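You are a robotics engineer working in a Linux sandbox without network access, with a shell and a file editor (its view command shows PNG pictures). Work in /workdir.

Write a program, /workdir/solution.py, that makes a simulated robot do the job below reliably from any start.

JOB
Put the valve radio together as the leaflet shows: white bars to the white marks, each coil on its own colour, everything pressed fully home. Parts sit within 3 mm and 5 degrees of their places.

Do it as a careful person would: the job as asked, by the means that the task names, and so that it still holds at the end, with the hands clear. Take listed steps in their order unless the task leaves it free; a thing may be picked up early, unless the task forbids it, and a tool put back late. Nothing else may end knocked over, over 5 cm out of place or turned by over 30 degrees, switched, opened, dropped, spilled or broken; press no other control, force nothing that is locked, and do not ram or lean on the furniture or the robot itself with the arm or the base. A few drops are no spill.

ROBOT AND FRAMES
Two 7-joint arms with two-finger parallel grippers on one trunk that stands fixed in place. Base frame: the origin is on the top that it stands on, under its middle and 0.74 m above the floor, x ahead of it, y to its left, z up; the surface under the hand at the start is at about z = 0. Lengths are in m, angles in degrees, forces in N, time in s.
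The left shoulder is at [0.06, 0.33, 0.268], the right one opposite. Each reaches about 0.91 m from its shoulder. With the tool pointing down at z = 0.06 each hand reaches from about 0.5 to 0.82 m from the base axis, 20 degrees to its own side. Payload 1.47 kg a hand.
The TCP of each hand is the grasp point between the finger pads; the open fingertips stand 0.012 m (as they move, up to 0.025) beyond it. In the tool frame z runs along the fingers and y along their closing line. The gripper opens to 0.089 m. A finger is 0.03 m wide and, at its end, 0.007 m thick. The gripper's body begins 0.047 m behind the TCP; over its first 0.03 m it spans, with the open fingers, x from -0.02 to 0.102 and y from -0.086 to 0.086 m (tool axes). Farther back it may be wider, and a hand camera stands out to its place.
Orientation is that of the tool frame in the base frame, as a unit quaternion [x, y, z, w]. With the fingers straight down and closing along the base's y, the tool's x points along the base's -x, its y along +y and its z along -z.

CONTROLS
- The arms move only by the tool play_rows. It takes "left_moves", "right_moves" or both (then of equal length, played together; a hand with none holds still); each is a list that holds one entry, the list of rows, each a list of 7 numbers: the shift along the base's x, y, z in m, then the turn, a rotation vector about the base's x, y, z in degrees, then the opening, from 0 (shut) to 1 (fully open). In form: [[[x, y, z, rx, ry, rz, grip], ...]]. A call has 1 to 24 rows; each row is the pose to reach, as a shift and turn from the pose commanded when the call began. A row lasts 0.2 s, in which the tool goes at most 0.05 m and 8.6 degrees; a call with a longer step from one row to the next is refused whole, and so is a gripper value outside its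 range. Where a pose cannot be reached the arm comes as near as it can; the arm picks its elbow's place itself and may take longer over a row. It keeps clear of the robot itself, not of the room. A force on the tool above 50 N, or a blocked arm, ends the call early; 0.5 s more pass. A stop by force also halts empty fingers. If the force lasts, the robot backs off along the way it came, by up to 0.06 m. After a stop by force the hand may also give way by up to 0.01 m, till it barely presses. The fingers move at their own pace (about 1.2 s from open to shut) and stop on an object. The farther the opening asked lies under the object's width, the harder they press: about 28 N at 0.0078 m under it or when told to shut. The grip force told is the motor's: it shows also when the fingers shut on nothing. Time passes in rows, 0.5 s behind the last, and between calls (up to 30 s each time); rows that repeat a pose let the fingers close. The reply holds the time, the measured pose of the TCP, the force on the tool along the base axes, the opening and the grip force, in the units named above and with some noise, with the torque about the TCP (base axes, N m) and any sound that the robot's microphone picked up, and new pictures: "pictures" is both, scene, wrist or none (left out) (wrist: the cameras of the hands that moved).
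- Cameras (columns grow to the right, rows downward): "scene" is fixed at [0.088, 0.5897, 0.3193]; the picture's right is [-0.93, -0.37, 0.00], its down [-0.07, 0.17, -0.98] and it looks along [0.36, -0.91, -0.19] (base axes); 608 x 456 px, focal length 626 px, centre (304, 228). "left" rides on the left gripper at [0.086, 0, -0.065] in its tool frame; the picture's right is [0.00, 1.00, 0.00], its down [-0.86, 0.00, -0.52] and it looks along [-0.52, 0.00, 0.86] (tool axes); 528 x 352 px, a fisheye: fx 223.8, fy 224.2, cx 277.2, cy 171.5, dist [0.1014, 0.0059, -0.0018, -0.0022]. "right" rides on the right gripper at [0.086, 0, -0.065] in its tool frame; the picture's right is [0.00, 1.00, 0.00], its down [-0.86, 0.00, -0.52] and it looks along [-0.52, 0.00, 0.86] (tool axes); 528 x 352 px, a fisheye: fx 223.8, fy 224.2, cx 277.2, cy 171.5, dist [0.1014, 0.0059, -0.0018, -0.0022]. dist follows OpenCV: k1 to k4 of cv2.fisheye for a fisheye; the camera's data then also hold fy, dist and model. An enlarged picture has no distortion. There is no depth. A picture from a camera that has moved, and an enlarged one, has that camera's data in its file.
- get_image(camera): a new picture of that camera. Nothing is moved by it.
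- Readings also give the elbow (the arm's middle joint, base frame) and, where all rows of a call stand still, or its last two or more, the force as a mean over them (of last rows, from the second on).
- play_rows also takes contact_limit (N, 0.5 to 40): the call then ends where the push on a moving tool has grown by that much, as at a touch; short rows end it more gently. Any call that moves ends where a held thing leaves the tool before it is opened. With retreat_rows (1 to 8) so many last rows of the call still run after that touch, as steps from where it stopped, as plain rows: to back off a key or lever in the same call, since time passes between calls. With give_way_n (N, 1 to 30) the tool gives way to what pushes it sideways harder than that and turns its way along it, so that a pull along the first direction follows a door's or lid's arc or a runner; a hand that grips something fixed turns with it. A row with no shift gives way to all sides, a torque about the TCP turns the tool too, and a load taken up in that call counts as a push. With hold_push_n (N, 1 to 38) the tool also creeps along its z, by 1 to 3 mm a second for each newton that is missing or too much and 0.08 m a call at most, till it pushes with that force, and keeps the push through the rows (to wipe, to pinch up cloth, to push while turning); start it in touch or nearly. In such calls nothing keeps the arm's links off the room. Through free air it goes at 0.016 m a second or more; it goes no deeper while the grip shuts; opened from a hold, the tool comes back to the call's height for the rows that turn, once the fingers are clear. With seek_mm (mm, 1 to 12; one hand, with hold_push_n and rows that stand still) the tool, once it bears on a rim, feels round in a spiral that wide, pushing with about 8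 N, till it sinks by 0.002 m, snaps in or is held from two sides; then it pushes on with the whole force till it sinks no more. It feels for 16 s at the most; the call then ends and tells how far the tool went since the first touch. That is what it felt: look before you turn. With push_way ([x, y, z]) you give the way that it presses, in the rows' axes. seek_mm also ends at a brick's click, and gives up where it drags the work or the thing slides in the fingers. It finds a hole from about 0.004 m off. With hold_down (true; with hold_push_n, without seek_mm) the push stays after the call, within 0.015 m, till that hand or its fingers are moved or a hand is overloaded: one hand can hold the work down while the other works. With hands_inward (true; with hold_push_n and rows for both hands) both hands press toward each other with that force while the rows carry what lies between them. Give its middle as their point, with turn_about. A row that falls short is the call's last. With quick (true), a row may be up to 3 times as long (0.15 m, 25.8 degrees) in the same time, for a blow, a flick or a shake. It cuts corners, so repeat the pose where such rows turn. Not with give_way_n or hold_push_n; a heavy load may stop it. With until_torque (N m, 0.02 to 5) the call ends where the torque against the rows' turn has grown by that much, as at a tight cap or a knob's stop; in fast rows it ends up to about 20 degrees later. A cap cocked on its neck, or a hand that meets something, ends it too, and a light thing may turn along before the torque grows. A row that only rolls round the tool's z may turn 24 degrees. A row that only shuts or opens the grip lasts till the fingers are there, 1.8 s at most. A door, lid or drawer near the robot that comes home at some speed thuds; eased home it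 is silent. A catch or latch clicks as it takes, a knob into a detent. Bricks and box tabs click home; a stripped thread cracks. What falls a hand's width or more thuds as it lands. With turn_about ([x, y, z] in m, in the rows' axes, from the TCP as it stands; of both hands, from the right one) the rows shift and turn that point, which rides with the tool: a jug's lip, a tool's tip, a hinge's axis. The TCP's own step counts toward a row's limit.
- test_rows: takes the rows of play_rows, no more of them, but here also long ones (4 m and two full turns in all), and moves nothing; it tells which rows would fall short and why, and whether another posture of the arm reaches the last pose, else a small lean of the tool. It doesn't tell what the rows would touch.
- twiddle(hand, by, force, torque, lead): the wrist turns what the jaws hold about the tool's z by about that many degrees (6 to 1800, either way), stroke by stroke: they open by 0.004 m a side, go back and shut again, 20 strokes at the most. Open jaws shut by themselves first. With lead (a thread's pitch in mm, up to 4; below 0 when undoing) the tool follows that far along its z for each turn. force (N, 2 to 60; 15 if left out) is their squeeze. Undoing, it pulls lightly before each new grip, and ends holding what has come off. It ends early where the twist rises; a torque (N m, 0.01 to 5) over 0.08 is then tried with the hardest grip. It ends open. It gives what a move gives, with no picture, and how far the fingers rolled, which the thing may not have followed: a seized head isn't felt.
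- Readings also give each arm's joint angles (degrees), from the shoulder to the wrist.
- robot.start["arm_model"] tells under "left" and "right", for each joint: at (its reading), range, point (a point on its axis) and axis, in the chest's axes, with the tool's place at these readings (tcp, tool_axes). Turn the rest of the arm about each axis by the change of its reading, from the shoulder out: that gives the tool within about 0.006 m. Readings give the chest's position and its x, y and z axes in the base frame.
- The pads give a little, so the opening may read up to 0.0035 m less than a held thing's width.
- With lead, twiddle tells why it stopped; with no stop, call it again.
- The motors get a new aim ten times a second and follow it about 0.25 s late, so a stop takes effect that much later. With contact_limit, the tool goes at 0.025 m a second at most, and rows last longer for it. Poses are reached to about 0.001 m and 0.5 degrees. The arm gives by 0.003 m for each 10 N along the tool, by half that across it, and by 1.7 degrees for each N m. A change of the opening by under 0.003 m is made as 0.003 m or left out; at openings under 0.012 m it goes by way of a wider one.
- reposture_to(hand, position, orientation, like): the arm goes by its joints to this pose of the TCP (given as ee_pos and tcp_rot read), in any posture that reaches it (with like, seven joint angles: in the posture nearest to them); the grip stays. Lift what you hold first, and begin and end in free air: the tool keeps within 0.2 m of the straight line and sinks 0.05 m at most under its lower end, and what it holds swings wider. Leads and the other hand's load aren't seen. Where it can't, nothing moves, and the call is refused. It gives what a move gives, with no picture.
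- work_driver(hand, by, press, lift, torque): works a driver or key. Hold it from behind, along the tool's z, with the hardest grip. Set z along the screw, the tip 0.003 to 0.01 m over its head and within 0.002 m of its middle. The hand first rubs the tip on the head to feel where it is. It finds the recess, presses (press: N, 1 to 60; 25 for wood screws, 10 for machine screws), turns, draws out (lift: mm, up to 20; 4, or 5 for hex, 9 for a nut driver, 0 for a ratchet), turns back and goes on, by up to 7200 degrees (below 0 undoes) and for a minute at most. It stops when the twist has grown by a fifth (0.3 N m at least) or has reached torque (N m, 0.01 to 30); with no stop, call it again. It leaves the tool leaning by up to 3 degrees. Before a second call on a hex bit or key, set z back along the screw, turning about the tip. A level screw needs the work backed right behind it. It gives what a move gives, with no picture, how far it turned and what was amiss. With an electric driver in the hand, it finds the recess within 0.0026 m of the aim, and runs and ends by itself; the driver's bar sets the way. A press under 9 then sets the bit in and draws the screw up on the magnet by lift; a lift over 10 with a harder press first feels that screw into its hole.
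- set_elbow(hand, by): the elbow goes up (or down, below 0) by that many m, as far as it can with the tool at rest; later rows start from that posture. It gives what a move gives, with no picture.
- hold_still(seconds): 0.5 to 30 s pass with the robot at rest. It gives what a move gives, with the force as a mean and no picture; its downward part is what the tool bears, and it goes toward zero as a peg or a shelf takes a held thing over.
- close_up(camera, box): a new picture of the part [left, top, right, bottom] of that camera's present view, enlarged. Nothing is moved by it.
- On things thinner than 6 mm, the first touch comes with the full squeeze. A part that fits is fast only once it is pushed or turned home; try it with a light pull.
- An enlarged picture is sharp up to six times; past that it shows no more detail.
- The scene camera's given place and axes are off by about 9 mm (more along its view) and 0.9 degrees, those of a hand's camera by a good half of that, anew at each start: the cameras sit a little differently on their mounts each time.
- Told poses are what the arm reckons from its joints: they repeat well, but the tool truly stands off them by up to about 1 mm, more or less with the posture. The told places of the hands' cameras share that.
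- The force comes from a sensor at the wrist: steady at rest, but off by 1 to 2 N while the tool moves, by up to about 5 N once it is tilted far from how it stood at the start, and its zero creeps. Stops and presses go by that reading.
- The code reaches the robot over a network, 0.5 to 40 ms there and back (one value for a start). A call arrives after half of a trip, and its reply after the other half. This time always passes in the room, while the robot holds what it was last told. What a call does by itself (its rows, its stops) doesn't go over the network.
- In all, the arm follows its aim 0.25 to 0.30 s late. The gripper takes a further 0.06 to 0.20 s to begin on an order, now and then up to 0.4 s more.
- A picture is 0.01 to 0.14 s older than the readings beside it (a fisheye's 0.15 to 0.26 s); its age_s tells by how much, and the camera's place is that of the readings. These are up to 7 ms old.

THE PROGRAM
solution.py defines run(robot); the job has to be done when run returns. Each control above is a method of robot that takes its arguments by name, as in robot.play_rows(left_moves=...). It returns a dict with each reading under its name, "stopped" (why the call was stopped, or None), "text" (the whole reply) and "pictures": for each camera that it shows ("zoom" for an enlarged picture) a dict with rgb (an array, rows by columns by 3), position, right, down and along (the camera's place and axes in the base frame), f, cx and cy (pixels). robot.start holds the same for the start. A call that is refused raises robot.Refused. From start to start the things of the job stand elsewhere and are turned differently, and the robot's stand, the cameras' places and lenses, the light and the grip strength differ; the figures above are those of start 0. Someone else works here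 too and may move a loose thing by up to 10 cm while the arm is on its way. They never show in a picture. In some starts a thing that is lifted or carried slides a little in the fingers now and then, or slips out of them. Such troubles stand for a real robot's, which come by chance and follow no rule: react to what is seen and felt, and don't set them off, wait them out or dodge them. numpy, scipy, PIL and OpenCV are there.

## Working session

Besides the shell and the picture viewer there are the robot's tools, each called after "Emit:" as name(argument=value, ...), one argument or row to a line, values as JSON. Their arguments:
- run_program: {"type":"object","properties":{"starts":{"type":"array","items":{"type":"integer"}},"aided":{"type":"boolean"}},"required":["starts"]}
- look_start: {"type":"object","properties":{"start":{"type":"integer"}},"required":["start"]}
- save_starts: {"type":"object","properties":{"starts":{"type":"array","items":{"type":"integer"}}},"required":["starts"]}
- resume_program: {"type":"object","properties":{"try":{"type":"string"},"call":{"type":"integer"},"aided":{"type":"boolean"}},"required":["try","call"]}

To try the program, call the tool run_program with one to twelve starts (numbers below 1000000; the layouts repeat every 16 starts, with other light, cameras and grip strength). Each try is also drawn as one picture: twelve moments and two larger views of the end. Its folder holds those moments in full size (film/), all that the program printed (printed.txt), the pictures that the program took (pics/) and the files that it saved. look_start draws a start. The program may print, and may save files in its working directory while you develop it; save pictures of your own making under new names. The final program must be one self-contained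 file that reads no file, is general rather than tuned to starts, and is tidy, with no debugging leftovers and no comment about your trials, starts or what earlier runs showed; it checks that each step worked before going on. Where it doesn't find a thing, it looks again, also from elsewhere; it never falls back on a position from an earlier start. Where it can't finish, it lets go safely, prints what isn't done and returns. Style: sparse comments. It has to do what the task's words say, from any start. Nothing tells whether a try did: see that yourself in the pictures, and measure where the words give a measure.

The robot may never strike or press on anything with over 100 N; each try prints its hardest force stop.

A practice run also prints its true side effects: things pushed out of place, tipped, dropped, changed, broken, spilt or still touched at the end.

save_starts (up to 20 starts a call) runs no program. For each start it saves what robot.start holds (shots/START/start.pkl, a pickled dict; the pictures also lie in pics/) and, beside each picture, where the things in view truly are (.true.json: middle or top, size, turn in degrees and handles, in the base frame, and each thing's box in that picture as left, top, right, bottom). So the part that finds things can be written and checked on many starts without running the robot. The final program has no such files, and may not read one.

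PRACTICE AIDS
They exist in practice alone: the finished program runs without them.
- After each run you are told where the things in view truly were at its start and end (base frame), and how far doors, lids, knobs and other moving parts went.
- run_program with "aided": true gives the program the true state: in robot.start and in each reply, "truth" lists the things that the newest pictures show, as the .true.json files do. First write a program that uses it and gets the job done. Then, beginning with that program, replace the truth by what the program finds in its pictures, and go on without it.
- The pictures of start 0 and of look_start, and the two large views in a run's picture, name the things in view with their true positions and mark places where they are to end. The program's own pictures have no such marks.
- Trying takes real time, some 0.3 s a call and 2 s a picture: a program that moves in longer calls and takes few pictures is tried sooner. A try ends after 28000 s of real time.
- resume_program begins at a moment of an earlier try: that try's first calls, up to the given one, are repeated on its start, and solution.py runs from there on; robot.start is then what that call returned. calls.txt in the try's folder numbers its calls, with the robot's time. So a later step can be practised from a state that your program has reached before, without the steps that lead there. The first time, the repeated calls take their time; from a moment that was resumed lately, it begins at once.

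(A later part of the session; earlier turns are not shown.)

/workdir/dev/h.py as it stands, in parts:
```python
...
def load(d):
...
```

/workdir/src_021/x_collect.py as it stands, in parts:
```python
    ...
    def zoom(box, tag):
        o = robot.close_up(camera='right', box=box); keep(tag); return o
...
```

View /workdir/v/a.png

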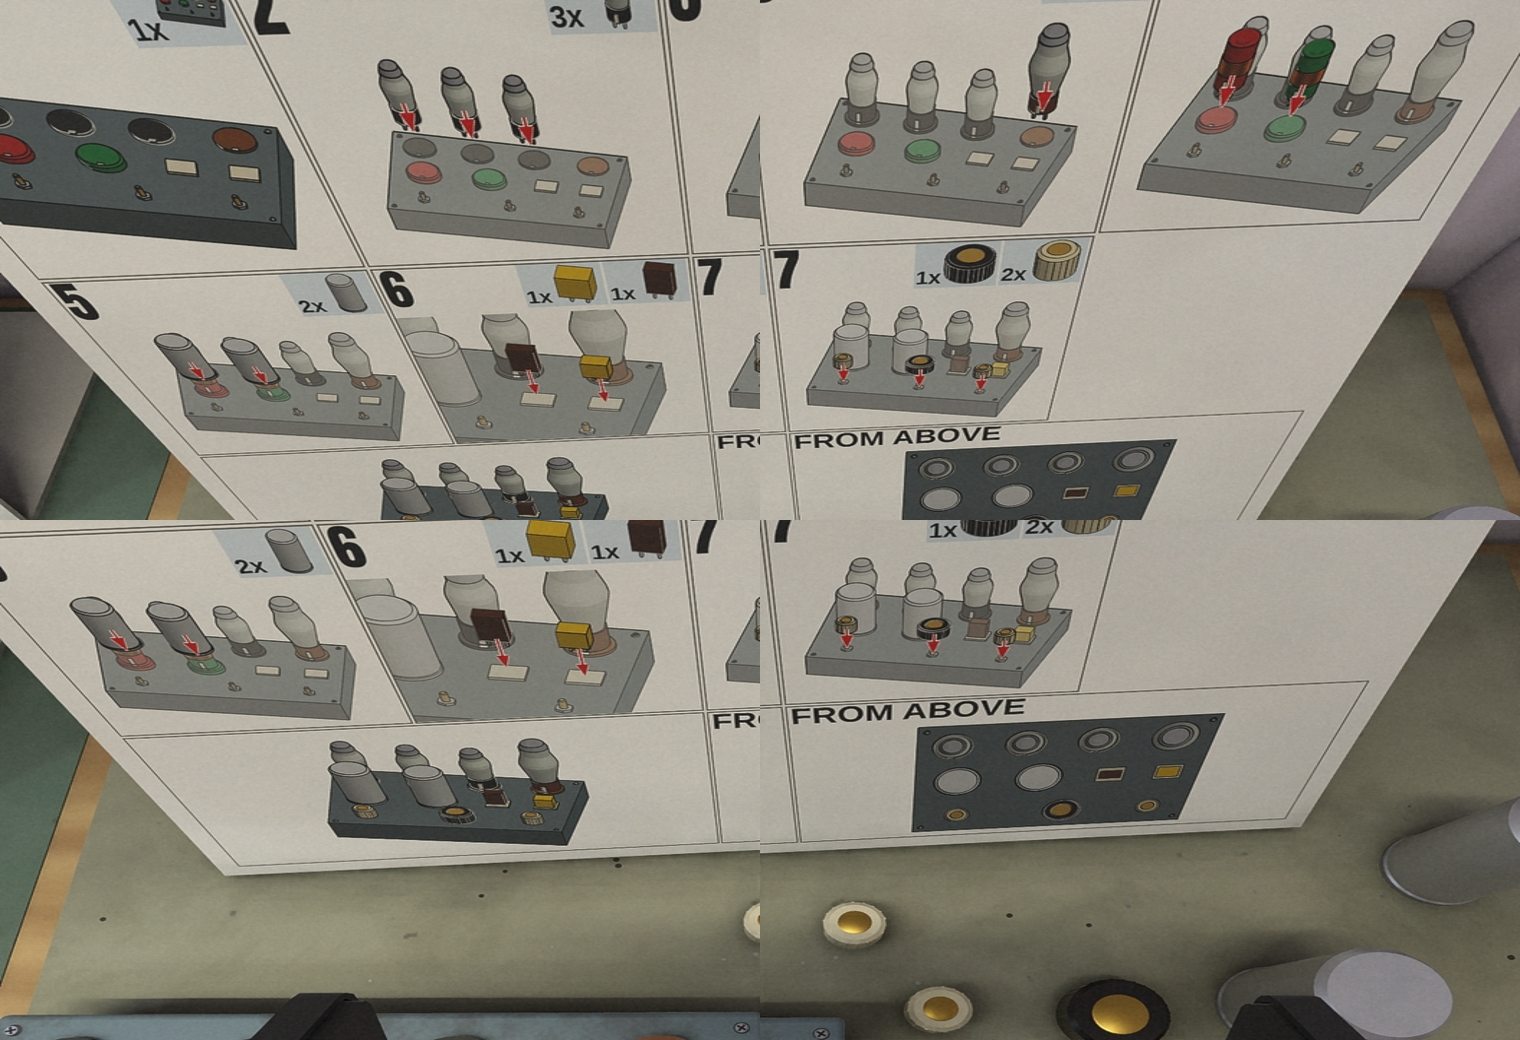

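View /workdir/v/b.png

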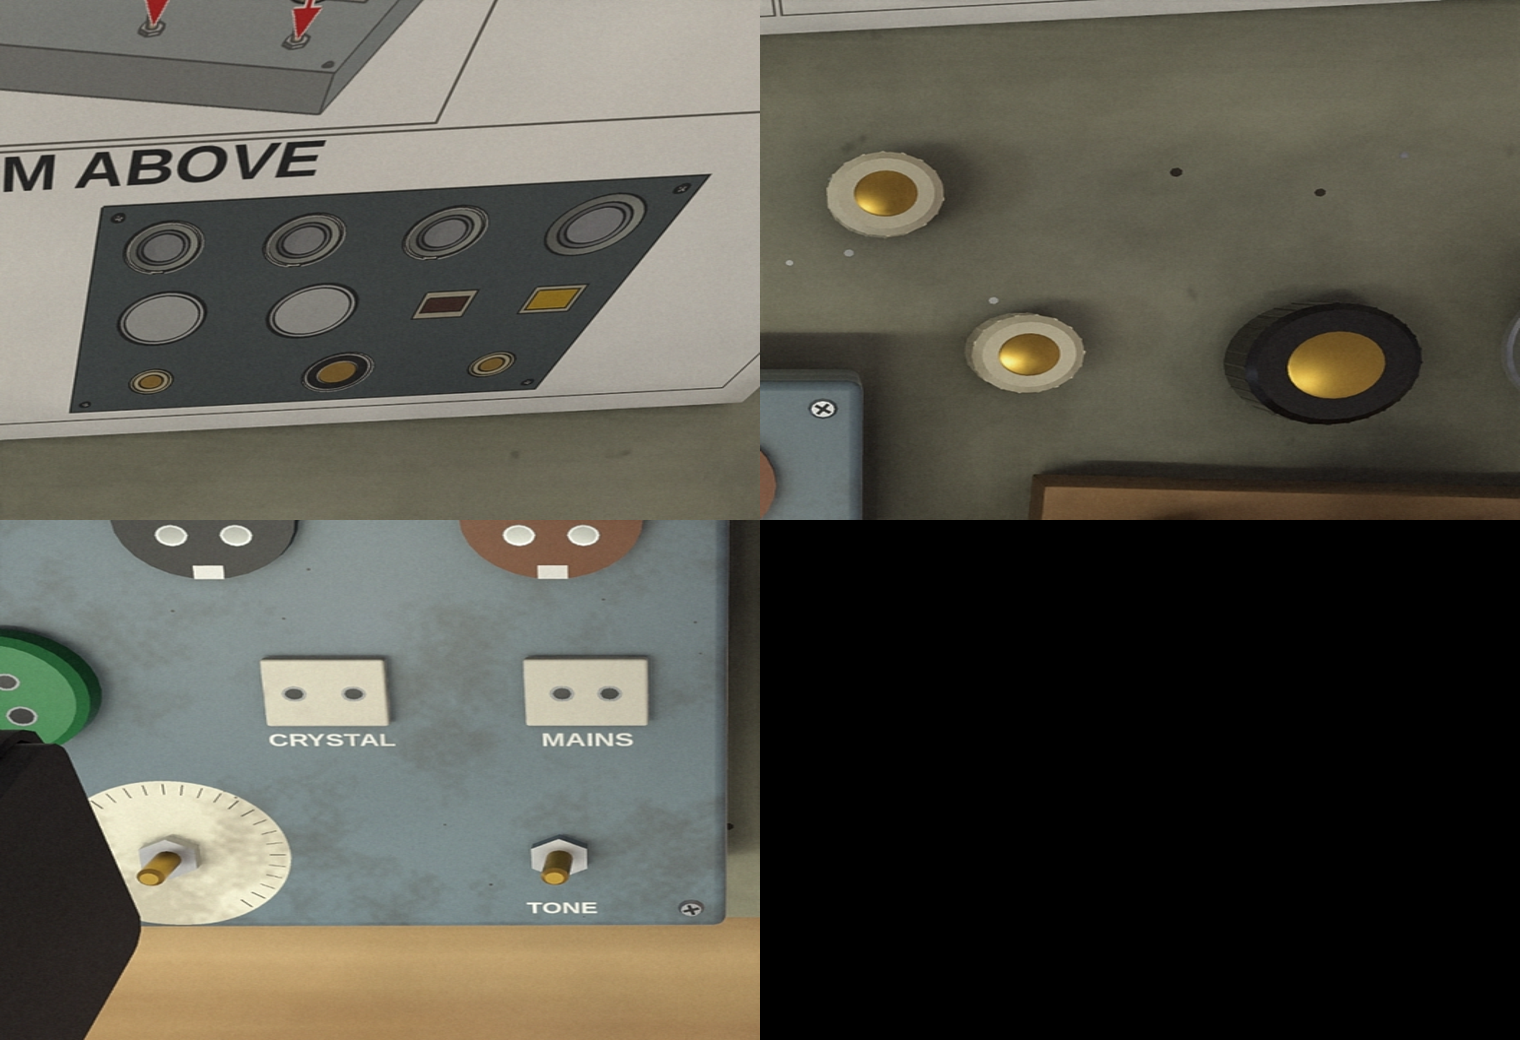

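```bash
cd /workdir && cmp solution.py runs/027_start112/solution.py && echo same && python - <<'EOF'
import glob,json
from PIL import Image
rows=[]
for s in (115,117):
    fs=sorted(glob.glob(f'/workdir/runs/027_start{s}/pics/*zoom.png'),key=lambda f:int(f.split('/')[-1].split('_')[0]))
    left=[f for f in fs if json.load(open(f[:-4]+'.json')).get('position',[0,-1])[1]>0.15]
    print(s,len(fs),len(left),[f.split('/')[-1][:4] for f in left])
    rows.append(left)
W=260
n=max(len(r) for r in rows)
m=Image.new('RGB',(6*W,W*6))
for j,r in enumerate(rows):
    for k,f in enumerate(r[:18]): m.paste(Image.open(f).resize((W,W)),((k%6)*W,(k//6+3*j)*W))
m.save('/workdir/v/a.png')
EOF
```

```text
same
115 62 15 ['042_', '043_', '067_', '130_', '188_', '246_', '305_', '363_', '419_', '466_', '517_', '576_', '638_', '684_', '741_']
117 66 16 ['042_', '043_', '066_', '131_', '195_', '253_', '313_', '372_', '429_', '478_', '530_', '587_', '616_', '676_', '727_', '776_']
```

View /workdir/v/a.png

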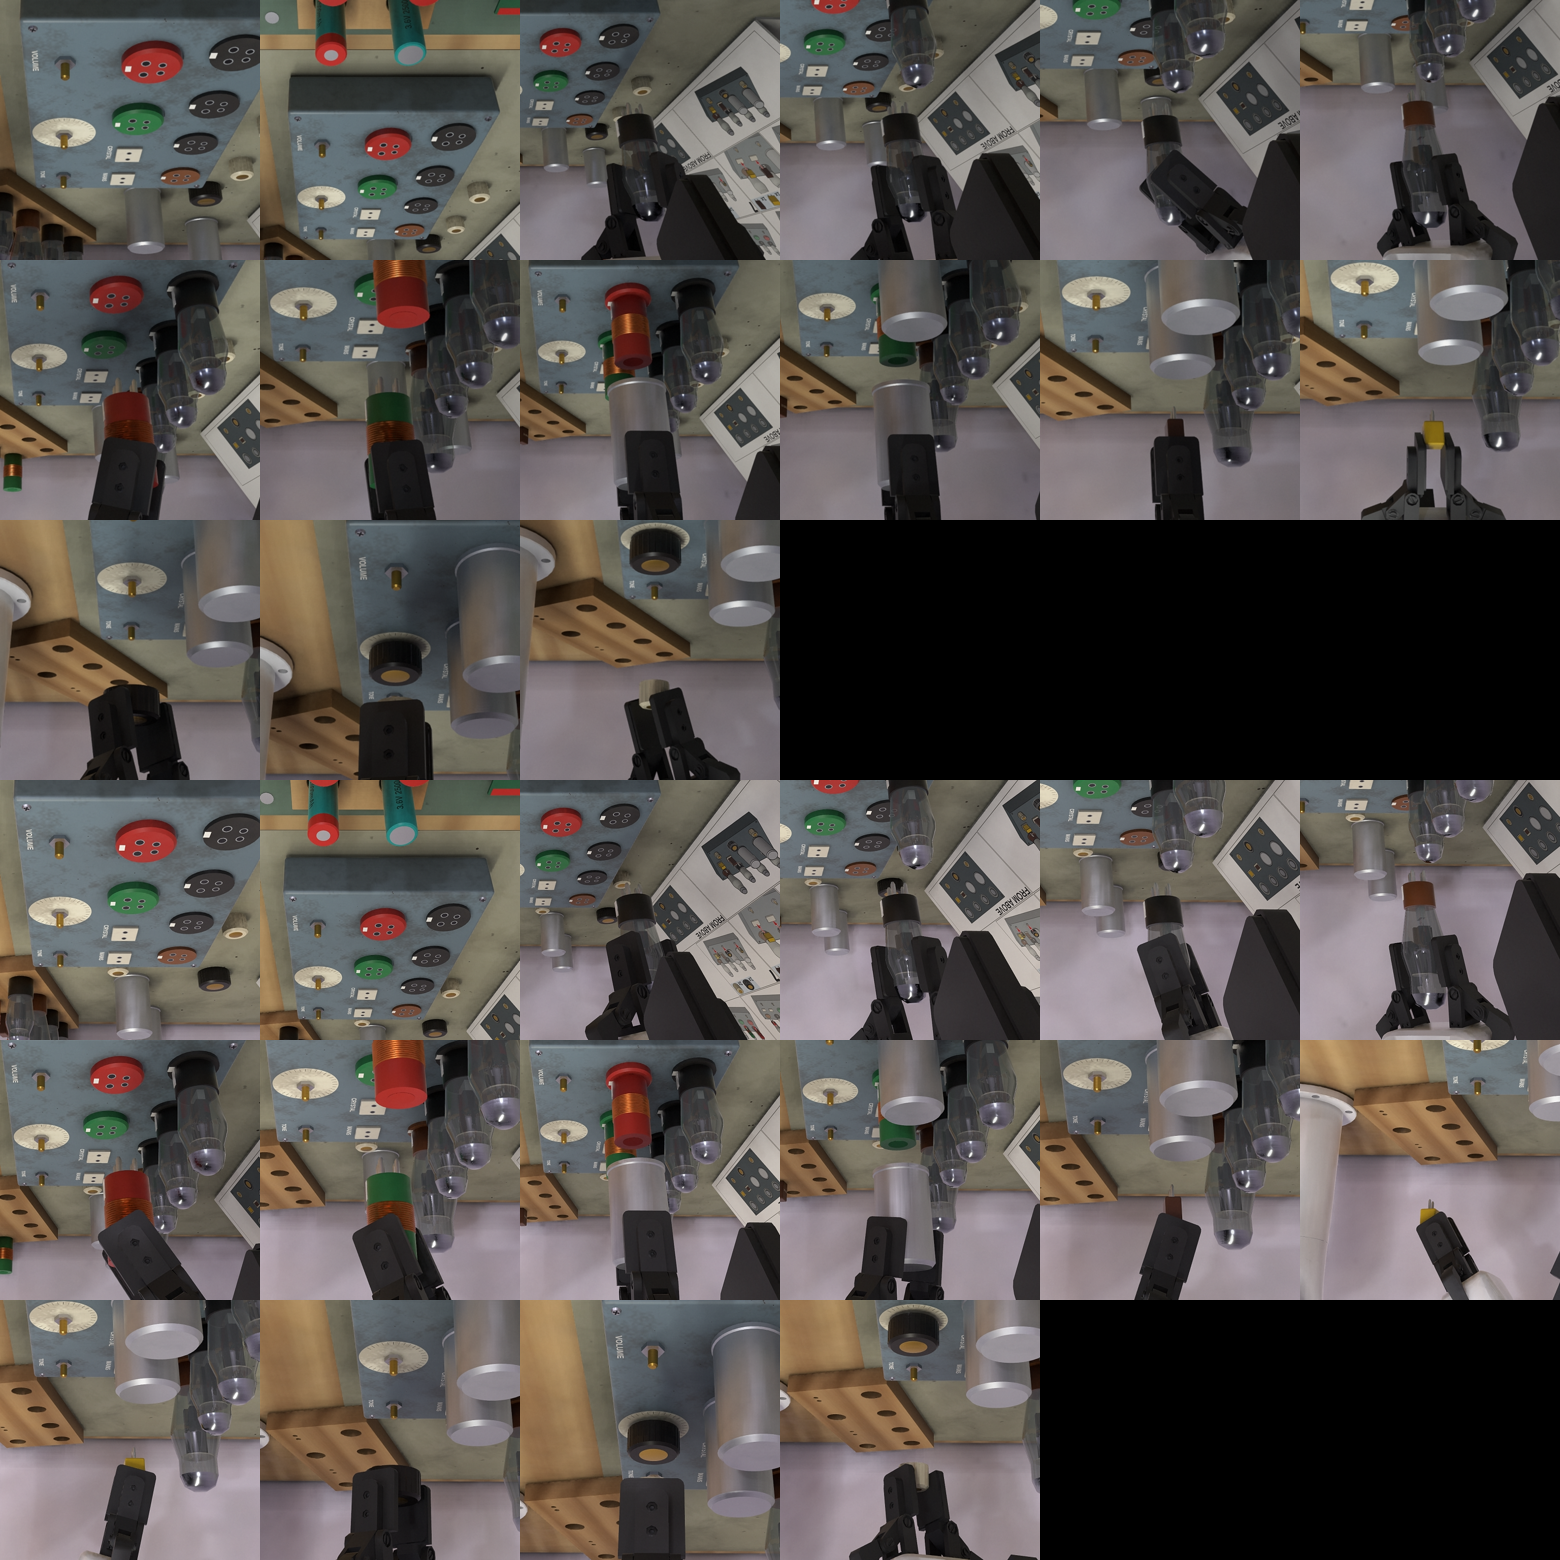

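Emit:
run_program(
  starts=[120,122,123,126,211,308,405,502,599,696,793,890],
)

```text
start 120: the program ran to its end; ended at 940 s after 737 calls; force stops 0; side effects: none; picture: runs/029_start120/film.png
truly, at the start (base frame, m): radio chassis middle [0.323, -0.065, 0.028], turned -90.0 degrees; small valve middle [0.343, -0.285, 0.055], turned 91.0 degrees; small valve middle [0.346, -0.411, 0.055], turned 91.0 degrees; small valve middle [0.347, -0.471, 0.055], turned 91.0 degrees; big valve middle [0.344, -0.347, 0.068], turned 91.0 degrees; red coil middle [0.282, -0.348, 0.042], turned 91.0 degrees; green coil middle [0.285, -0.472, 0.042], turned 91.0 degrees; screening can middle [0.434, -0.363, 0.037], turned 80.0 degrees; screening can middle [0.482, -0.445, 0.037], turned 115.0 degrees; brown crystal middle [0.284, -0.412, 0.03], turned 91.0 degrees; yellow voltage plug middle [0.281, -0.286, 0.025], turned 91.0 degrees; small cream knob middle [0.457, -0.132, 0.01], turned 61.0 degrees; big black knob middle [0.43, -0.288, 0.01], turned 90.0 degrees; small cream knob middle [0.409, -0.233, 0.01], turned 75.0 degrees; leaflet middle [0.609, -0.14, 0.133], turned -94.0 degrees; valve block middle [0.314, -0.378, 0.01], turned -89.0 degrees
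truly, at the end (base frame, m): radio chassis middle [0.323, -0.065, 0.028], turned -90.0 degrees; small valve middle [0.378, 0.038, 0.08], turned 90.0 degrees; small valve middle [0.378, -0.028, 0.08], turned 90.0 degrees; small valve middle [0.378, -0.094, 0.08], turned 90.0 degrees; big valve middle [0.378, -0.164, 0.093], turned 90.0 degrees; red coil middle [0.323, 0.03, 0.072], turned 90.0 degrees; green coil middle [0.323, -0.047, 0.072], turned 90.0 degrees; screening can middle [0.323, -0.047, 0.079], turned 114.0 degrees; screening can middle [0.323, 0.03, 0.079], turned 114.0 degrees; brown crystal middle [0.323, -0.115, 0.055], turned 90.0 degrees; yellow voltage plug middle [0.323, -0.17, 0.05], turned -90.0 degrees; small cream knob middle [0.266, 0.027, 0.055], turned 58.0 degrees; big black knob middle [0.266, -0.077, 0.055], turned 82.0 degrees; small cream knob middle [0.266, -0.163, 0.055], turned -166.0 degrees; teal cell middle [0.27, 0.242, 0.038], turned 160.0 degrees; teal cell middle [0.27, 0.2, 0.038], turned 90.0 degrees

start 122: the program ran to its end; ended at 965 s after 737 calls; force stops 1, the hardest at 50 N; side effects: none; picture: runs/029_start122/film.png
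truly, at the start (base frame, m): radio chassis middle [0.323, -0.065, 0.028], turned -90.0 degrees; small valve middle [0.343, -0.281, 0.055], turned 85.0 degrees; small valve middle [0.332, -0.407, 0.055], turned 85.0 degrees; small valve middle [0.326, -0.466, 0.055], turned 85.0 degrees; big valve middle [0.337, -0.343, 0.068], turned 85.0 degrees; red coil middle [0.276, -0.337, 0.042], turned 85.0 degrees; green coil middle [0.264, -0.461, 0.042], turned 85.0 degrees; screening can middle [0.42, -0.38, 0.037], turned 64.0 degrees; screening can middle [0.503, -0.474, 0.037], turned 93.0 degrees; brown crystal middle [0.27, -0.401, 0.03], turned 85.0 degrees; yellow voltage plug middle [0.281, -0.276, 0.025], turned 85.0 degrees; small cream knob middle [0.449, -0.183, 0.01], turned 84.0 degrees; big black knob middle [0.438, -0.299, 0.01], turned 89.0 degrees; small cream knob middle [0.424, -0.249, 0.01], turned 101.0 degrees; leaflet middle [0.597, -0.179, 0.133], turned -92.0 degrees; valve block middle [0.304, -0.371, 0.01], turned -95.0 degrees
truly, at the end (base frame, m): radio chassis middle [0.323, -0.065, 0.028], turned -90.0 degrees; small valve middle [0.378, 0.038, 0.08], turned 90.0 degrees; small valve middle [0.378, -0.028, 0.08], turned 90.0 degrees; small valve middle [0.378, -0.094, 0.08], turned 90.0 degrees; big valve middle [0.378, -0.164, 0.093], turned 90.0 degrees; red coil middle [0.323, 0.03, 0.072], turned 90.0 degrees; green coil middle [0.323, -0.047, 0.072], turned 90.0 degrees; screening can middle [0.323, 0.03, 0.079], turned 67.0 degrees; screening can middle [0.323, -0.047, 0.079], turned 65.0 degrees; brown crystal middle [0.323, -0.115, 0.055], turned -90.0 degrees; yellow voltage plug middle [0.323, -0.17, 0.05], turned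 -90.0 degrees; small cream knob middle [0.266, -0.163, 0.055], turned 81.0 degrees; big black knob middle [0.266, -0.077, 0.055], turned 87.0 degrees; small cream knob middle [0.266, 0.027, 0.055], turned 107.0 degrees; teal cell middle [0.27, 0.242, 0.038], turned 160.0 degrees; teal cell middle [0.27, 0.2, 0.038], turned 90.0 degrees

start 123: the program ran to its end; ended at 1003 s after 722 calls; force stops 1, the hardest at 50 N; side effects: none; picture: runs/029_start123/film.png
truly, at the start (base frame, m): radio chassis middle [0.273, -0.215, 0.028], turned -90.0 degrees; small valve middle [0.121, -0.43, 0.055], turned 113.0 degrees; small valve middle [0.171, -0.546, 0.055], turned 113.0 degrees; small valve middle [0.195, -0.601, 0.055], turned 113.0 degrees; big valve middle [0.146, -0.487, 0.068], turned 113.0 degrees; red coil middle [0.089, -0.512, 0.042], turned 113.0 degrees; green coil middle [0.138, -0.625, 0.042], turned 113.0 degrees; screening can middle [0.389, -0.523, 0.037], turned 77.0 degrees; screening can middle [0.37, -0.629, 0.037], turned 71.0 degrees; brown crystal middle [0.114, -0.57, 0.03], turned 113.0 degrees; yellow voltage plug middle [0.064, -0.455, 0.025], turned 113.0 degrees; small cream knob middle [0.341, -0.389, 0.01], turned 74.0 degrees; big black knob middle [0.294, -0.506, 0.01], turned 95.0 degrees; small cream knob middle [0.292, -0.401, 0.01], turned 109.0 degrees; green contact board middle [0.36, 0.05, 0.021], turned -90.0 degrees; board rest middle [0.36, 0.05, 0.007], turned -90.0 degrees
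truly, at the end (base frame, m): radio chassis middle [0.273, -0.215, 0.028], turned -90.0 degrees; small valve middle [0.328, -0.244, 0.08], turned 90.0 degrees; small valve middle [0.328, -0.178, 0.08], turned 90.0 degrees; small valve middle [0.328, -0.112, 0.08], turned 90.0 degrees; big valve middle [0.328, -0.314, 0.093], turned 90.0 degrees; screening can middle [0.273, -0.12, 0.079], turned 86.0 degrees; screening can middle [0.273, -0.197, 0.079], turned 131.0 degrees; brown crystal middle [0.273, -0.265, 0.055], turned -90.0 degrees; yellow voltage plug middle [0.273, -0.32, 0.05], turned 90.0 degrees; small cream knob middle [0.216, -0.313, 0.055], turned 56.0 degrees; big black knob middle [0.216, -0.227, 0.055], turned 175.0 degrees; small cream knob middle [0.216, -0.123, 0.055], turned 108.0 degrees; teal cell middle [0.22, 0.092, 0.038], turned 160.0 degrees; teal cell middle [0.22, 0.05, 0.038], turned 90.0 degrees; teal cell middle [0.266, 0.092, 0.038], turned -60.0 degrees; teal cell middle [0.266, 0.05, 0.038], turned 80.0 degrees

start 126: the program ran to its end; ended at 957 s after 725 calls; force stops 0; side effects: none; picture: runs/029_start126/film.png
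truly, at the start (base frame, m): radio chassis middle [0.273, -0.215, 0.028], turned -90.0 degrees; small valve middle [0.107, -0.439, 0.055], turned 121.0 degrees; small valve middle [0.172, -0.547, 0.055], turned 121.0 degrees; small valve middle [0.203, -0.599, 0.055], turned 121.0 degrees; big valve middle [0.139, -0.492, 0.068], turned 121.0 degrees; red coil middle [0.086, -0.524, 0.042], turned 121.0 degrees; green coil middle [0.15, -0.63, 0.042], turned 121.0 degrees; screening can middle [0.305, -0.451, 0.037], turned 67.0 degrees; screening can middle [0.325, -0.598, 0.037], turned 68.0 degrees; brown crystal middle [0.119, -0.579, 0.03], turned 121.0 degrees; yellow voltage plug middle [0.054, -0.471, 0.025], turned 121.0 degrees; small cream knob middle [0.401, -0.348, 0.01], turned 101.0 degrees; big black knob middle [0.374, -0.471, 0.01], turned 82.0 degrees; small cream knob middle [0.38, -0.41, 0.01], turned 117.0 degrees; leaflet middle [0.582, 0.225, 0.133], turned -90.0 degrees; green contact board middle [0.36, 0.05, 0.021], turned -90.0 degrees
truly, at the end (base frame, m): radio chassis middle [0.273, -0.215, 0.028], turned -90.0 degrees; small valve middle [0.328, -0.244, 0.08], turned 90.0 degrees; small valve middle [0.328, -0.178, 0.08], turned 90.0 degrees; small valve middle [0.328, -0.112, 0.08], turned 90.0 degrees; big valve middle [0.328, -0.314, 0.093], turned 90.0 degrees; screening can middle [0.273, -0.12, 0.079], turned 68.0 degrees; screening can middle [0.273, -0.197, 0.079], turned 108.0 degrees; brown crystal middle [0.273, -0.265, 0.055], turned -90.0 degrees; yellow voltage plug middle [0.273, -0.32, 0.05], turned 90.0 degrees; small cream knob middle [0.216, -0.313, 0.055], turned 110.0 degrees; big black knob middle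 [0.216, -0.227, 0.055], turned 143.0 degrees; small cream knob middle [0.216, -0.123, 0.055], turned 121.0 degrees; teal cell middle [0.22, 0.092, 0.038], turned 160.0 degrees; teal cell middle [0.22, 0.05, 0.038], turned 90.0 degrees; teal cell middle [0.266, 0.092, 0.038], turned -60.0 degrees; teal cell middle [0.266, 0.05, 0.038], turned 80.0 degrees

start 211: the program ran to its end; ended at 1029 s after 761 calls; force stops 2, the hardest at 50 N; side effects: none; picture: runs/029_start211/film.png
truly, at the start (base frame, m): radio chassis middle [0.273, -0.215, 0.028], turned -90.0 degrees; small valve middle [0.145, -0.429, 0.055], turned 118.0 degrees; small valve middle [0.203, -0.54, 0.055], turned 118.0 degrees; small valve middle [0.23, -0.594, 0.055], turned 118.0 degrees; big valve middle [0.173, -0.484, 0.068], turned 118.0 degrees; red coil middle [0.118, -0.512, 0.042], turned 118.0 degrees; green coil middle [0.175, -0.622, 0.042], turned 118.0 degrees; screening can middle [0.313, -0.461, 0.037], turned 88.0 degrees; screening can middle [0.411, -0.577, 0.037], turned 79.0 degrees; brown crystal middle [0.148, -0.569, 0.03], turned 118.0 degrees; yellow voltage plug middle [0.09, -0.457, 0.025], turned 118.0 degrees; small cream knob middle [0.409, -0.276, 0.01], turned 105.0 degrees; big black knob middle [0.387, -0.449, 0.01], turned 60.0 degrees; small cream knob middle [0.408, -0.374, 0.01], turned 66.0 degrees; green contact board middle [0.36, 0.05, 0.021], turned -90.0 degrees; leaflet middle [0.582, 0.225, 0.133], turned -90.0 degrees
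truly, at the end (base frame, m): radio chassis middle [0.273, -0.215, 0.028], turned -90.0 degrees; small valve middle [0.328, -0.244, 0.08], turned 90.0 degrees; small valve middle [0.328, -0.178, 0.08], turned 90.0 degrees; small valve middle [0.328, -0.112, 0.08], turned 90.0 degrees; big valve middle [0.328, -0.314, 0.093], turned 90.0 degrees; screening can middle [0.273, -0.12, 0.079], turned 88.0 degrees; screening can middle [0.273, -0.197, 0.079], turned 79.0 degrees; brown crystal middle [0.273, -0.265, 0.055], turned -90.0 degrees; yellow voltage plug middle [0.273, -0.32, 0.05], turned 90.0 degrees; small cream knob middle [0.216, -0.313, 0.055], turned 105.0 degrees; big black knob middle [0.216, -0.227, 0.055], turned 130.0 degrees; small cream knob middle [0.216, -0.123, 0.055], turned 95.0 degrees; teal cell middle [0.22, 0.092, 0.038], turned 160.0 degrees; teal cell middle [0.22, 0.05, 0.038], turned 90.0 degrees; teal cell middle [0.266, 0.092, 0.038], turned -60.0 degrees; teal cell middle [0.266, 0.05, 0.038], turned 80.0 degrees

start 308: the program ran to its end; ended at 932 s after 721 calls; force stops 1, the hardest at 50 N; side effects: none; picture: runs/029_start308/film.png
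truly, at the start (base frame, m): radio chassis middle [0.323, -0.165, 0.028], turned -90.0 degrees; small valve middle [0.29, -0.417, 0.055], turned 65.0 degrees; small valve middle [0.237, -0.531, 0.055], turned 65.0 degrees; small valve middle [0.211, -0.585, 0.055], turned 65.0 degrees; big valve middle [0.264, -0.473, 0.068], turned 65.0 degrees; red coil middle [0.208, -0.447, 0.042], turned 65.0 degrees; green coil middle [0.155, -0.559, 0.042], turned 65.0 degrees; screening can middle [0.453, -0.473, 0.037], turned 91.0 degrees; screening can middle [0.445, -0.584, 0.037], turned 121.0 degrees; brown crystal middle [0.18, -0.505, 0.03], turned 65.0 degrees; yellow voltage plug middle [0.234, -0.391, 0.025], turned 65.0 degrees; small cream knob middle [0.457, -0.268, 0.01], turned 78.0 degrees; big black knob middle [0.384, -0.45, 0.01], turned 66.0 degrees; small cream knob middle [0.441, -0.344, 0.01], turned 121.0 degrees; valve block middle [0.223, -0.488, 0.01], turned -115.0 degrees; teal cell middle [0.316, 0.058, 0.038], turned 10.0 degrees
truly, at the end (base frame, m): radio chassis middle [0.323, -0.165, 0.028], turned -90.0 degrees; small valve middle [0.378, -0.062, 0.08], turned 90.0 degrees; small valve middle [0.378, -0.128, 0.08], turned 90.0 degrees; small valve middle [0.378, -0.194, 0.08], turned 90.0 degrees; big valve middle [0.378, -0.264, 0.093], turned 90.0 degrees; red coil middle [0.323, -0.07, 0.072], turned 90.0 degrees; screening can middle [0.323, -0.07, 0.079], turned 91.0 degrees; screening can middle [0.323, -0.147, 0.079], turned -168.0 degrees; brown crystal middle [0.323, -0.215, 0.055], turned -90.0 degrees; yellow voltage plug middle [0.323, -0.27, 0.05], turned -90.0 degrees; small cream knob middle [0.266, -0.263,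 0.055], turned 80.0 degrees; big black knob middle [0.266, -0.177, 0.055], turned 66.0 degrees; small cream knob middle [0.266, -0.073, 0.055], turned 124.0 degrees; teal cell middle [0.27, 0.142, 0.038], turned 160.0 degrees; teal cell middle [0.27, 0.1, 0.038], turned 90.0 degrees; teal cell middle [0.316, 0.142, 0.038], turned -60.0 degrees

start 405: the program ran to its end; ended at 982 s after 770 calls; force stops 1, the hardest at 50 N; side effects: none; picture: runs/029_start405/film.png
truly, at the start (base frame, m): radio chassis middle [0.323, -0.065, 0.028], turned -90.0 degrees; small valve middle [0.219, -0.294, 0.055], turned 103.0 degrees; small valve middle [0.248, -0.417, 0.055], turned 103.0 degrees; small valve middle [0.262, -0.475, 0.055], turned 103.0 degrees; big valve middle [0.233, -0.355, 0.068], turned 103.0 degrees; red coil middle [0.173, -0.369, 0.042], turned 103.0 degrees; green coil middle [0.202, -0.49, 0.042], turned 103.0 degrees; screening can middle [0.356, -0.341, 0.037], turned 122.0 degrees; screening can middle [0.389, -0.467, 0.037], turned 75.0 degrees; brown crystal middle [0.188, -0.431, 0.03], turned 103.0 degrees; yellow voltage plug middle [0.159, -0.309, 0.025], turned 103.0 degrees; small cream knob middle [0.332, -0.275, 0.01], turned 118.0 degrees; big black knob middle [0.454, -0.317, 0.01], turned 86.0 degrees; small cream knob middle [0.439, -0.169, 0.01], turned 83.0 degrees; leaflet middle [0.602, -0.125, 0.133], turned -88.0 degrees; valve block middle [0.21, -0.392, 0.01], turned -77.0 degrees
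truly, at the end (base frame, m): radio chassis middle [0.323, -0.065, 0.028], turned -90.0 degrees; small valve middle [0.378, -0.094, 0.08], turned 90.0 degrees; small valve middle [0.378, -0.028, 0.08], turned 90.0 degrees; small valve middle [0.378, 0.038, 0.08], turned 90.0 degrees; big valve middle [0.378, -0.164, 0.093], turned 90.0 degrees; red coil middle [0.323, 0.03, 0.072], turned 90.0 degrees; screening can middle [0.323, 0.03, 0.079], turned 122.0 degrees; screening can middle [0.323, -0.047, 0.079], turned 145.0 degrees; brown crystal middle [0.323, -0.115, 0.055], turned -90.0 degrees; yellow voltage plug middle [0.323, -0.17, 0.05], turned -90.0 degrees; small cream knob middle [0.266, 0.027, 0.055], turned 120.0 degrees; big black knob middle [0.266, -0.077, 0.055], turned 87.0 degrees; small cream knob middle [0.266, -0.163, 0.055], turned 93.0 degrees; teal cell middle [0.27, 0.242, 0.038], turned 160.0 degrees; teal cell middle [0.27, 0.2, 0.038], turned 90.0 degrees; teal cell middle [0.316, 0.242, 0.038], turned -60.0 degrees

start 502: the program ran to its end; ended at 932 s after 724 calls; force stops 2, the hardest at 50 N; side effects: none; picture: runs/029_start502/film.png
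truly, at the start (base frame, m): radio chassis middle [0.323, -0.065, 0.028], turned -90.0 degrees; small valve middle [0.287, -0.308, 0.055], turned 82.0 degrees; small valve middle [0.269, -0.433, 0.055], turned 82.0 degrees; small valve middle [0.261, -0.492, 0.055], turned 82.0 degrees; big valve middle [0.278, -0.369, 0.068], turned 82.0 degrees; red coil middle [0.217, -0.36, 0.042], turned 82.0 degrees; green coil middle [0.199, -0.483, 0.042], turned 82.0 degrees; screening can middle [0.464, -0.359, 0.037], turned 86.0 degrees; screening can middle [0.368, -0.362, 0.037], turned 99.0 degrees; brown crystal middle [0.208, -0.424, 0.03], turned 82.0 degrees; yellow voltage plug middle [0.226, -0.299, 0.025], turned 82.0 degrees; small cream knob middle [0.368, -0.3, 0.01], turned 84.0 degrees; big black knob middle [0.455, -0.182, 0.01], turned 100.0 degrees; small cream knob middle [0.438, -0.24, 0.01], turned 81.0 degrees; valve block middle [0.243, -0.395, 0.01], turned -98.0 degrees; teal cell middle [0.316, 0.158, 0.038], turned 10.0 degrees
truly, at the end (base frame, m): radio chassis middle [0.323, -0.065, 0.028], turned -90.0 degrees; small valve middle [0.378, 0.038, 0.08], turned 90.0 degrees; small valve middle [0.378, -0.028, 0.08], turned 90.0 degrees; small valve middle [0.378, -0.094, 0.08], turned 90.0 degrees; big valve middle [0.378, -0.164, 0.093], turned 90.0 degrees; red coil middle [0.323, 0.03, 0.072], turned 90.0 degrees; green coil middle [0.323, -0.047, 0.072], turned 90.0 degrees; screening can middle [0.323, -0.047, 0.079], turned 95.0 degrees; screening can middle [0.323, 0.03, 0.079], turned 98.0 degrees; brown crystal middle [0.323, -0.115, 0.055], turned -90.0 degrees; yellow voltage plug middle [0.323, -0.17, 0.05], turned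 -90.0 degrees; small cream knob middle [0.266, -0.163, 0.055], turned 104.0 degrees; big black knob middle [0.266, -0.077, 0.055], turned 110.0 degrees; small cream knob middle [0.266, 0.027, 0.055], turned 78.0 degrees; teal cell middle [0.27, 0.242, 0.038], turned 160.0 degrees; teal cell middle [0.27, 0.2, 0.038], turned 90.0 degrees

start 599: the program ran to its end; ended at 989 s after 755 calls; force stops 0; side effects: none; picture: runs/029_start599/film.png
truly, at the start (base frame, m): radio chassis middle [0.323, -0.065, 0.028], turned -90.0 degrees; small valve middle [0.305, -0.294, 0.055], turned 71.0 degrees; small valve middle [0.264, -0.413, 0.055], turned 71.0 degrees; small valve middle [0.245, -0.47, 0.055], turned 71.0 degrees; big valve middle [0.285, -0.352, 0.068], turned 71.0 degrees; red coil middle [0.226, -0.332, 0.042], turned 71.0 degrees; green coil middle [0.186, -0.45, 0.042], turned 71.0 degrees; screening can middle [0.441, -0.384, 0.037], turned 69.0 degrees; screening can middle [0.425, -0.483, 0.037], turned 81.0 degrees; brown crystal middle [0.205, -0.393, 0.03], turned 71.0 degrees; yellow voltage plug middle [0.246, -0.274, 0.025], turned 71.0 degrees; small cream knob middle [0.451, -0.11, 0.01], turned 110.0 degrees; big black knob middle [0.407, -0.309, 0.01], turned 121.0 degrees; small cream knob middle [0.464, -0.294, 0.01], turned 85.0 degrees; valve block middle [0.245, -0.372, 0.01], turned -109.0 degrees; teal cell middle [0.316, 0.158, 0.038], turned 10.0 degrees
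truly, at the end (base frame, m): radio chassis middle [0.323, -0.065, 0.028], turned -90.0 degrees; small valve middle [0.378, 0.038, 0.08], turned 90.0 degrees; small valve middle [0.378, -0.094, 0.08], turned 90.0 degrees; small valve middle [0.378, -0.028, 0.08], turned 90.0 degrees; big valve middle [0.378, -0.164, 0.093], turned 90.0 degrees; red coil middle [0.323, 0.03, 0.072], turned 90.0 degrees; screening can middle [0.323, 0.03, 0.079], turned 69.0 degrees; screening can middle [0.323, -0.047, 0.079], turned 71.0 degrees; brown crystal middle [0.323, -0.115, 0.055], turned -90.0 degrees; yellow voltage plug middle [0.323, -0.17, 0.05], turned -90.0 degrees; small cream knob middle [0.266, -0.163, 0.055], turned 114.0 degrees; big black knob middle [0.266, -0.077, 0.055], turned 122.0 degrees; small cream knob middle [0.266, 0.027, 0.055], turned -176.0 degrees; teal cell middle [0.27, 0.242, 0.038], turned 160.0 degrees; teal cell middle [0.27, 0.2, 0.038], turned 90.0 degrees; teal cell middle [0.316, 0.242, 0.038], turned -60.0 degrees

start 696: the program ran to its end; ended at 921 s after 739 calls; force stops 0; side effects: none; picture: runs/029_start696/film.png
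truly, at the start (base frame, m): radio chassis middle [0.323, -0.065, 0.028], turned -90.0 degrees; small valve middle [0.343, -0.285, 0.055], turned 91.0 degrees; small valve middle [0.345, -0.411, 0.055], turned 91.0 degrees; small valve middle [0.347, -0.471, 0.055], turned 91.0 degrees; big valve middle [0.344, -0.347, 0.068], turned 91.0 degrees; red coil middle [0.282, -0.348, 0.042], turned 91.0 degrees; green coil middle [0.285, -0.472, 0.042], turned 91.0 degrees; screening can middle [0.434, -0.363, 0.037], turned 80.0 degrees; screening can middle [0.481, -0.445, 0.037], turned 114.0 degrees; brown crystal middle [0.283, -0.412, 0.03], turned 91.0 degrees; yellow voltage plug middle [0.281, -0.286, 0.025], turned 91.0 degrees; small cream knob middle [0.457, -0.133, 0.01], turned 61.0 degrees; big black knob middle [0.43, -0.288, 0.01], turned 90.0 degrees; small cream knob middle [0.408, -0.233, 0.01], turned 75.0 degrees; leaflet middle [0.609, -0.141, 0.133], turned -94.0 degrees; valve block middle [0.314, -0.378, 0.01], turned -89.0 degrees
truly, at the end (base frame, m): radio chassis middle [0.323, -0.065, 0.028], turned -90.0 degrees; small valve middle [0.378, 0.038, 0.08], turned 90.0 degrees; small valve middle [0.378, -0.028, 0.08], turned 90.0 degrees; small valve middle [0.378, -0.094, 0.08], turned 90.0 degrees; big valve middle [0.378, -0.164, 0.093], turned 90.0 degrees; red coil middle [0.323, 0.03, 0.072], turned 90.0 degrees; green coil middle [0.323, -0.047, 0.072], turned 90.0 degrees; screening can middle [0.323, 0.03, 0.079], turned 120.0 degrees; screening can middle [0.323, -0.047, 0.079], turned 175.0 degrees; brown crystal middle [0.323, -0.115, 0.055], turned 90.0 degrees; yellow voltage plug middle [0.323, -0.17, 0.05], turned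 -90.0 degrees; small cream knob middle [0.266, 0.027, 0.055], turned 64.0 degrees; big black knob middle [0.266, -0.077, 0.055], turned 90.0 degrees; small cream knob middle [0.266, -0.163, 0.055], turned -155.0 degrees; teal cell middle [0.27, 0.242, 0.038], turned 160.0 degrees; teal cell middle [0.27, 0.2, 0.038], turned 90.0 degrees

start 793: the program ran to its end; ended at 933 s after 726 calls; force stops 0; side effects: none; picture: runs/029_start793/film.png
truly, at the start (base frame, m): radio chassis middle [0.323, -0.065, 0.028], turned -90.0 degrees; small valve middle [0.327, -0.306, 0.055], turned 90.0 degrees; small valve middle [0.326, -0.432, 0.055], turned 90.0 degrees; small valve middle [0.326, -0.492, 0.055], turned 90.0 degrees; big valve middle [0.326, -0.368, 0.068], turned 90.0 degrees; red coil middle [0.264, -0.368, 0.042], turned 90.0 degrees; green coil middle [0.264, -0.492, 0.042], turned 90.0 degrees; screening can middle [0.454, -0.377, 0.037], turned 64.0 degrees; screening can middle [0.406, -0.481, 0.037], turned 94.0 degrees; brown crystal middle [0.264, -0.432, 0.03], turned 90.0 degrees; yellow voltage plug middle [0.265, -0.306, 0.025], turned 90.0 degrees; small cream knob middle [0.474, -0.168, 0.01], turned 104.0 degrees; big black knob middle [0.44, -0.307, 0.01], turned 104.0 degrees; small cream knob middle [0.417, -0.249, 0.01], turned 96.0 degrees; valve block middle [0.295, -0.399, 0.01], turned -90.0 degrees; teal cell middle [0.316, 0.158, 0.038], turned 10.0 degrees
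truly, at the end (base frame, m): radio chassis middle [0.323, -0.065, 0.028], turned -90.0 degrees; small valve middle [0.378, 0.038, 0.08], turned 90.0 degrees; small valve middle [0.378, -0.028, 0.08], turned 90.0 degrees; small valve middle [0.378, -0.094, 0.08], turned 90.0 degrees; big valve middle [0.378, -0.164, 0.093], turned 90.0 degrees; red coil middle [0.323, 0.03, 0.072], turned 90.0 degrees; screening can middle [0.323, 0.03, 0.079], turned 64.0 degrees; screening can middle [0.323, -0.047, 0.079], turned 24.0 degrees; brown crystal middle [0.323, -0.115, 0.055], turned -90.0 degrees; yellow voltage plug middle [0.323, -0.17, 0.05], turned -90.0 degrees; small cream knob middle [0.266, 0.027, 0.055], turned -166.0 degrees; big black knob middle [0.266, -0.077, 0.055], turned 104.0 degrees; small cream knob middle [0.266, -0.163, 0.055], turned 146.0 degrees; teal cell middle [0.27, 0.242, 0.038], turned 160.0 degrees; teal cell middle [0.27, 0.2, 0.038], turned 90.0 degrees; teal cell middle [0.316, 0.242, 0.038], turned -60.0 degrees

start 890: the program ran to its end; ended at 940 s after 731 calls; force stops 1, the hardest at 50 N; side effects: none; picture: runs/029_start890/film.png
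truly, at the start (base frame, m): radio chassis middle [0.323, -0.065, 0.028], turned -90.0 degrees; small valve middle [0.343, -0.281, 0.055], turned 85.0 degrees; small valve middle [0.332, -0.407, 0.055], turned 85.0 degrees; small valve middle [0.326, -0.466, 0.055], turned 85.0 degrees; big valve middle [0.337, -0.343, 0.068], turned 85.0 degrees; red coil middle [0.276, -0.337, 0.042], turned 85.0 degrees; green coil middle [0.264, -0.461, 0.042], turned 85.0 degrees; screening can middle [0.42, -0.38, 0.037], turned 64.0 degrees; screening can middle [0.503, -0.474, 0.037], turned 93.0 degrees; brown crystal middle [0.27, -0.401, 0.03], turned 85.0 degrees; yellow voltage plug middle [0.281, -0.276, 0.025], turned 85.0 degrees; small cream knob middle [0.449, -0.183, 0.01], turned 84.0 degrees; big black knob middle [0.438, -0.299, 0.01], turned 89.0 degrees; small cream knob middle [0.424, -0.249, 0.01], turned 101.0 degrees; valve block middle [0.304, -0.371, 0.01], turned -95.0 degrees; leaflet middle [0.597, -0.179, 0.133], turned -92.0 degrees
truly, at the end (base frame, m): radio chassis middle [0.323, -0.065, 0.028], turned -90.0 degrees; small valve middle [0.378, 0.038, 0.08], turned 90.0 degrees; small valve middle [0.378, -0.028, 0.08], turned 90.0 degrees; small valve middle [0.378, -0.094, 0.08], turned 90.0 degrees; big valve middle [0.378, -0.164, 0.093], turned 90.0 degrees; red coil middle [0.323, 0.03, 0.072], turned 90.0 degrees; green coil middle [0.323, -0.047, 0.072], turned 90.0 degrees; screening can middle [0.323, 0.03, 0.079], turned 64.0 degrees; screening can middle [0.323, -0.047, 0.079], turned 64.0 degrees; brown crystal middle [0.323, -0.115, 0.055], turned -90.0 degrees; yellow voltage plug middle [0.323, -0.17, 0.05], turned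 -90.0 degrees; small cream knob middle [0.266, -0.163, 0.055], turned -166.0 degrees; big black knob middle [0.266, -0.077, 0.055], turned 91.0 degrees; small cream knob middle [0.266, 0.027, 0.055], turned 99.0 degrees; teal cell middle [0.27, 0.242, 0.038], turned 160.0 degrees; teal cell middle [0.27, 0.2, 0.038], turned 90.0 degrees
```

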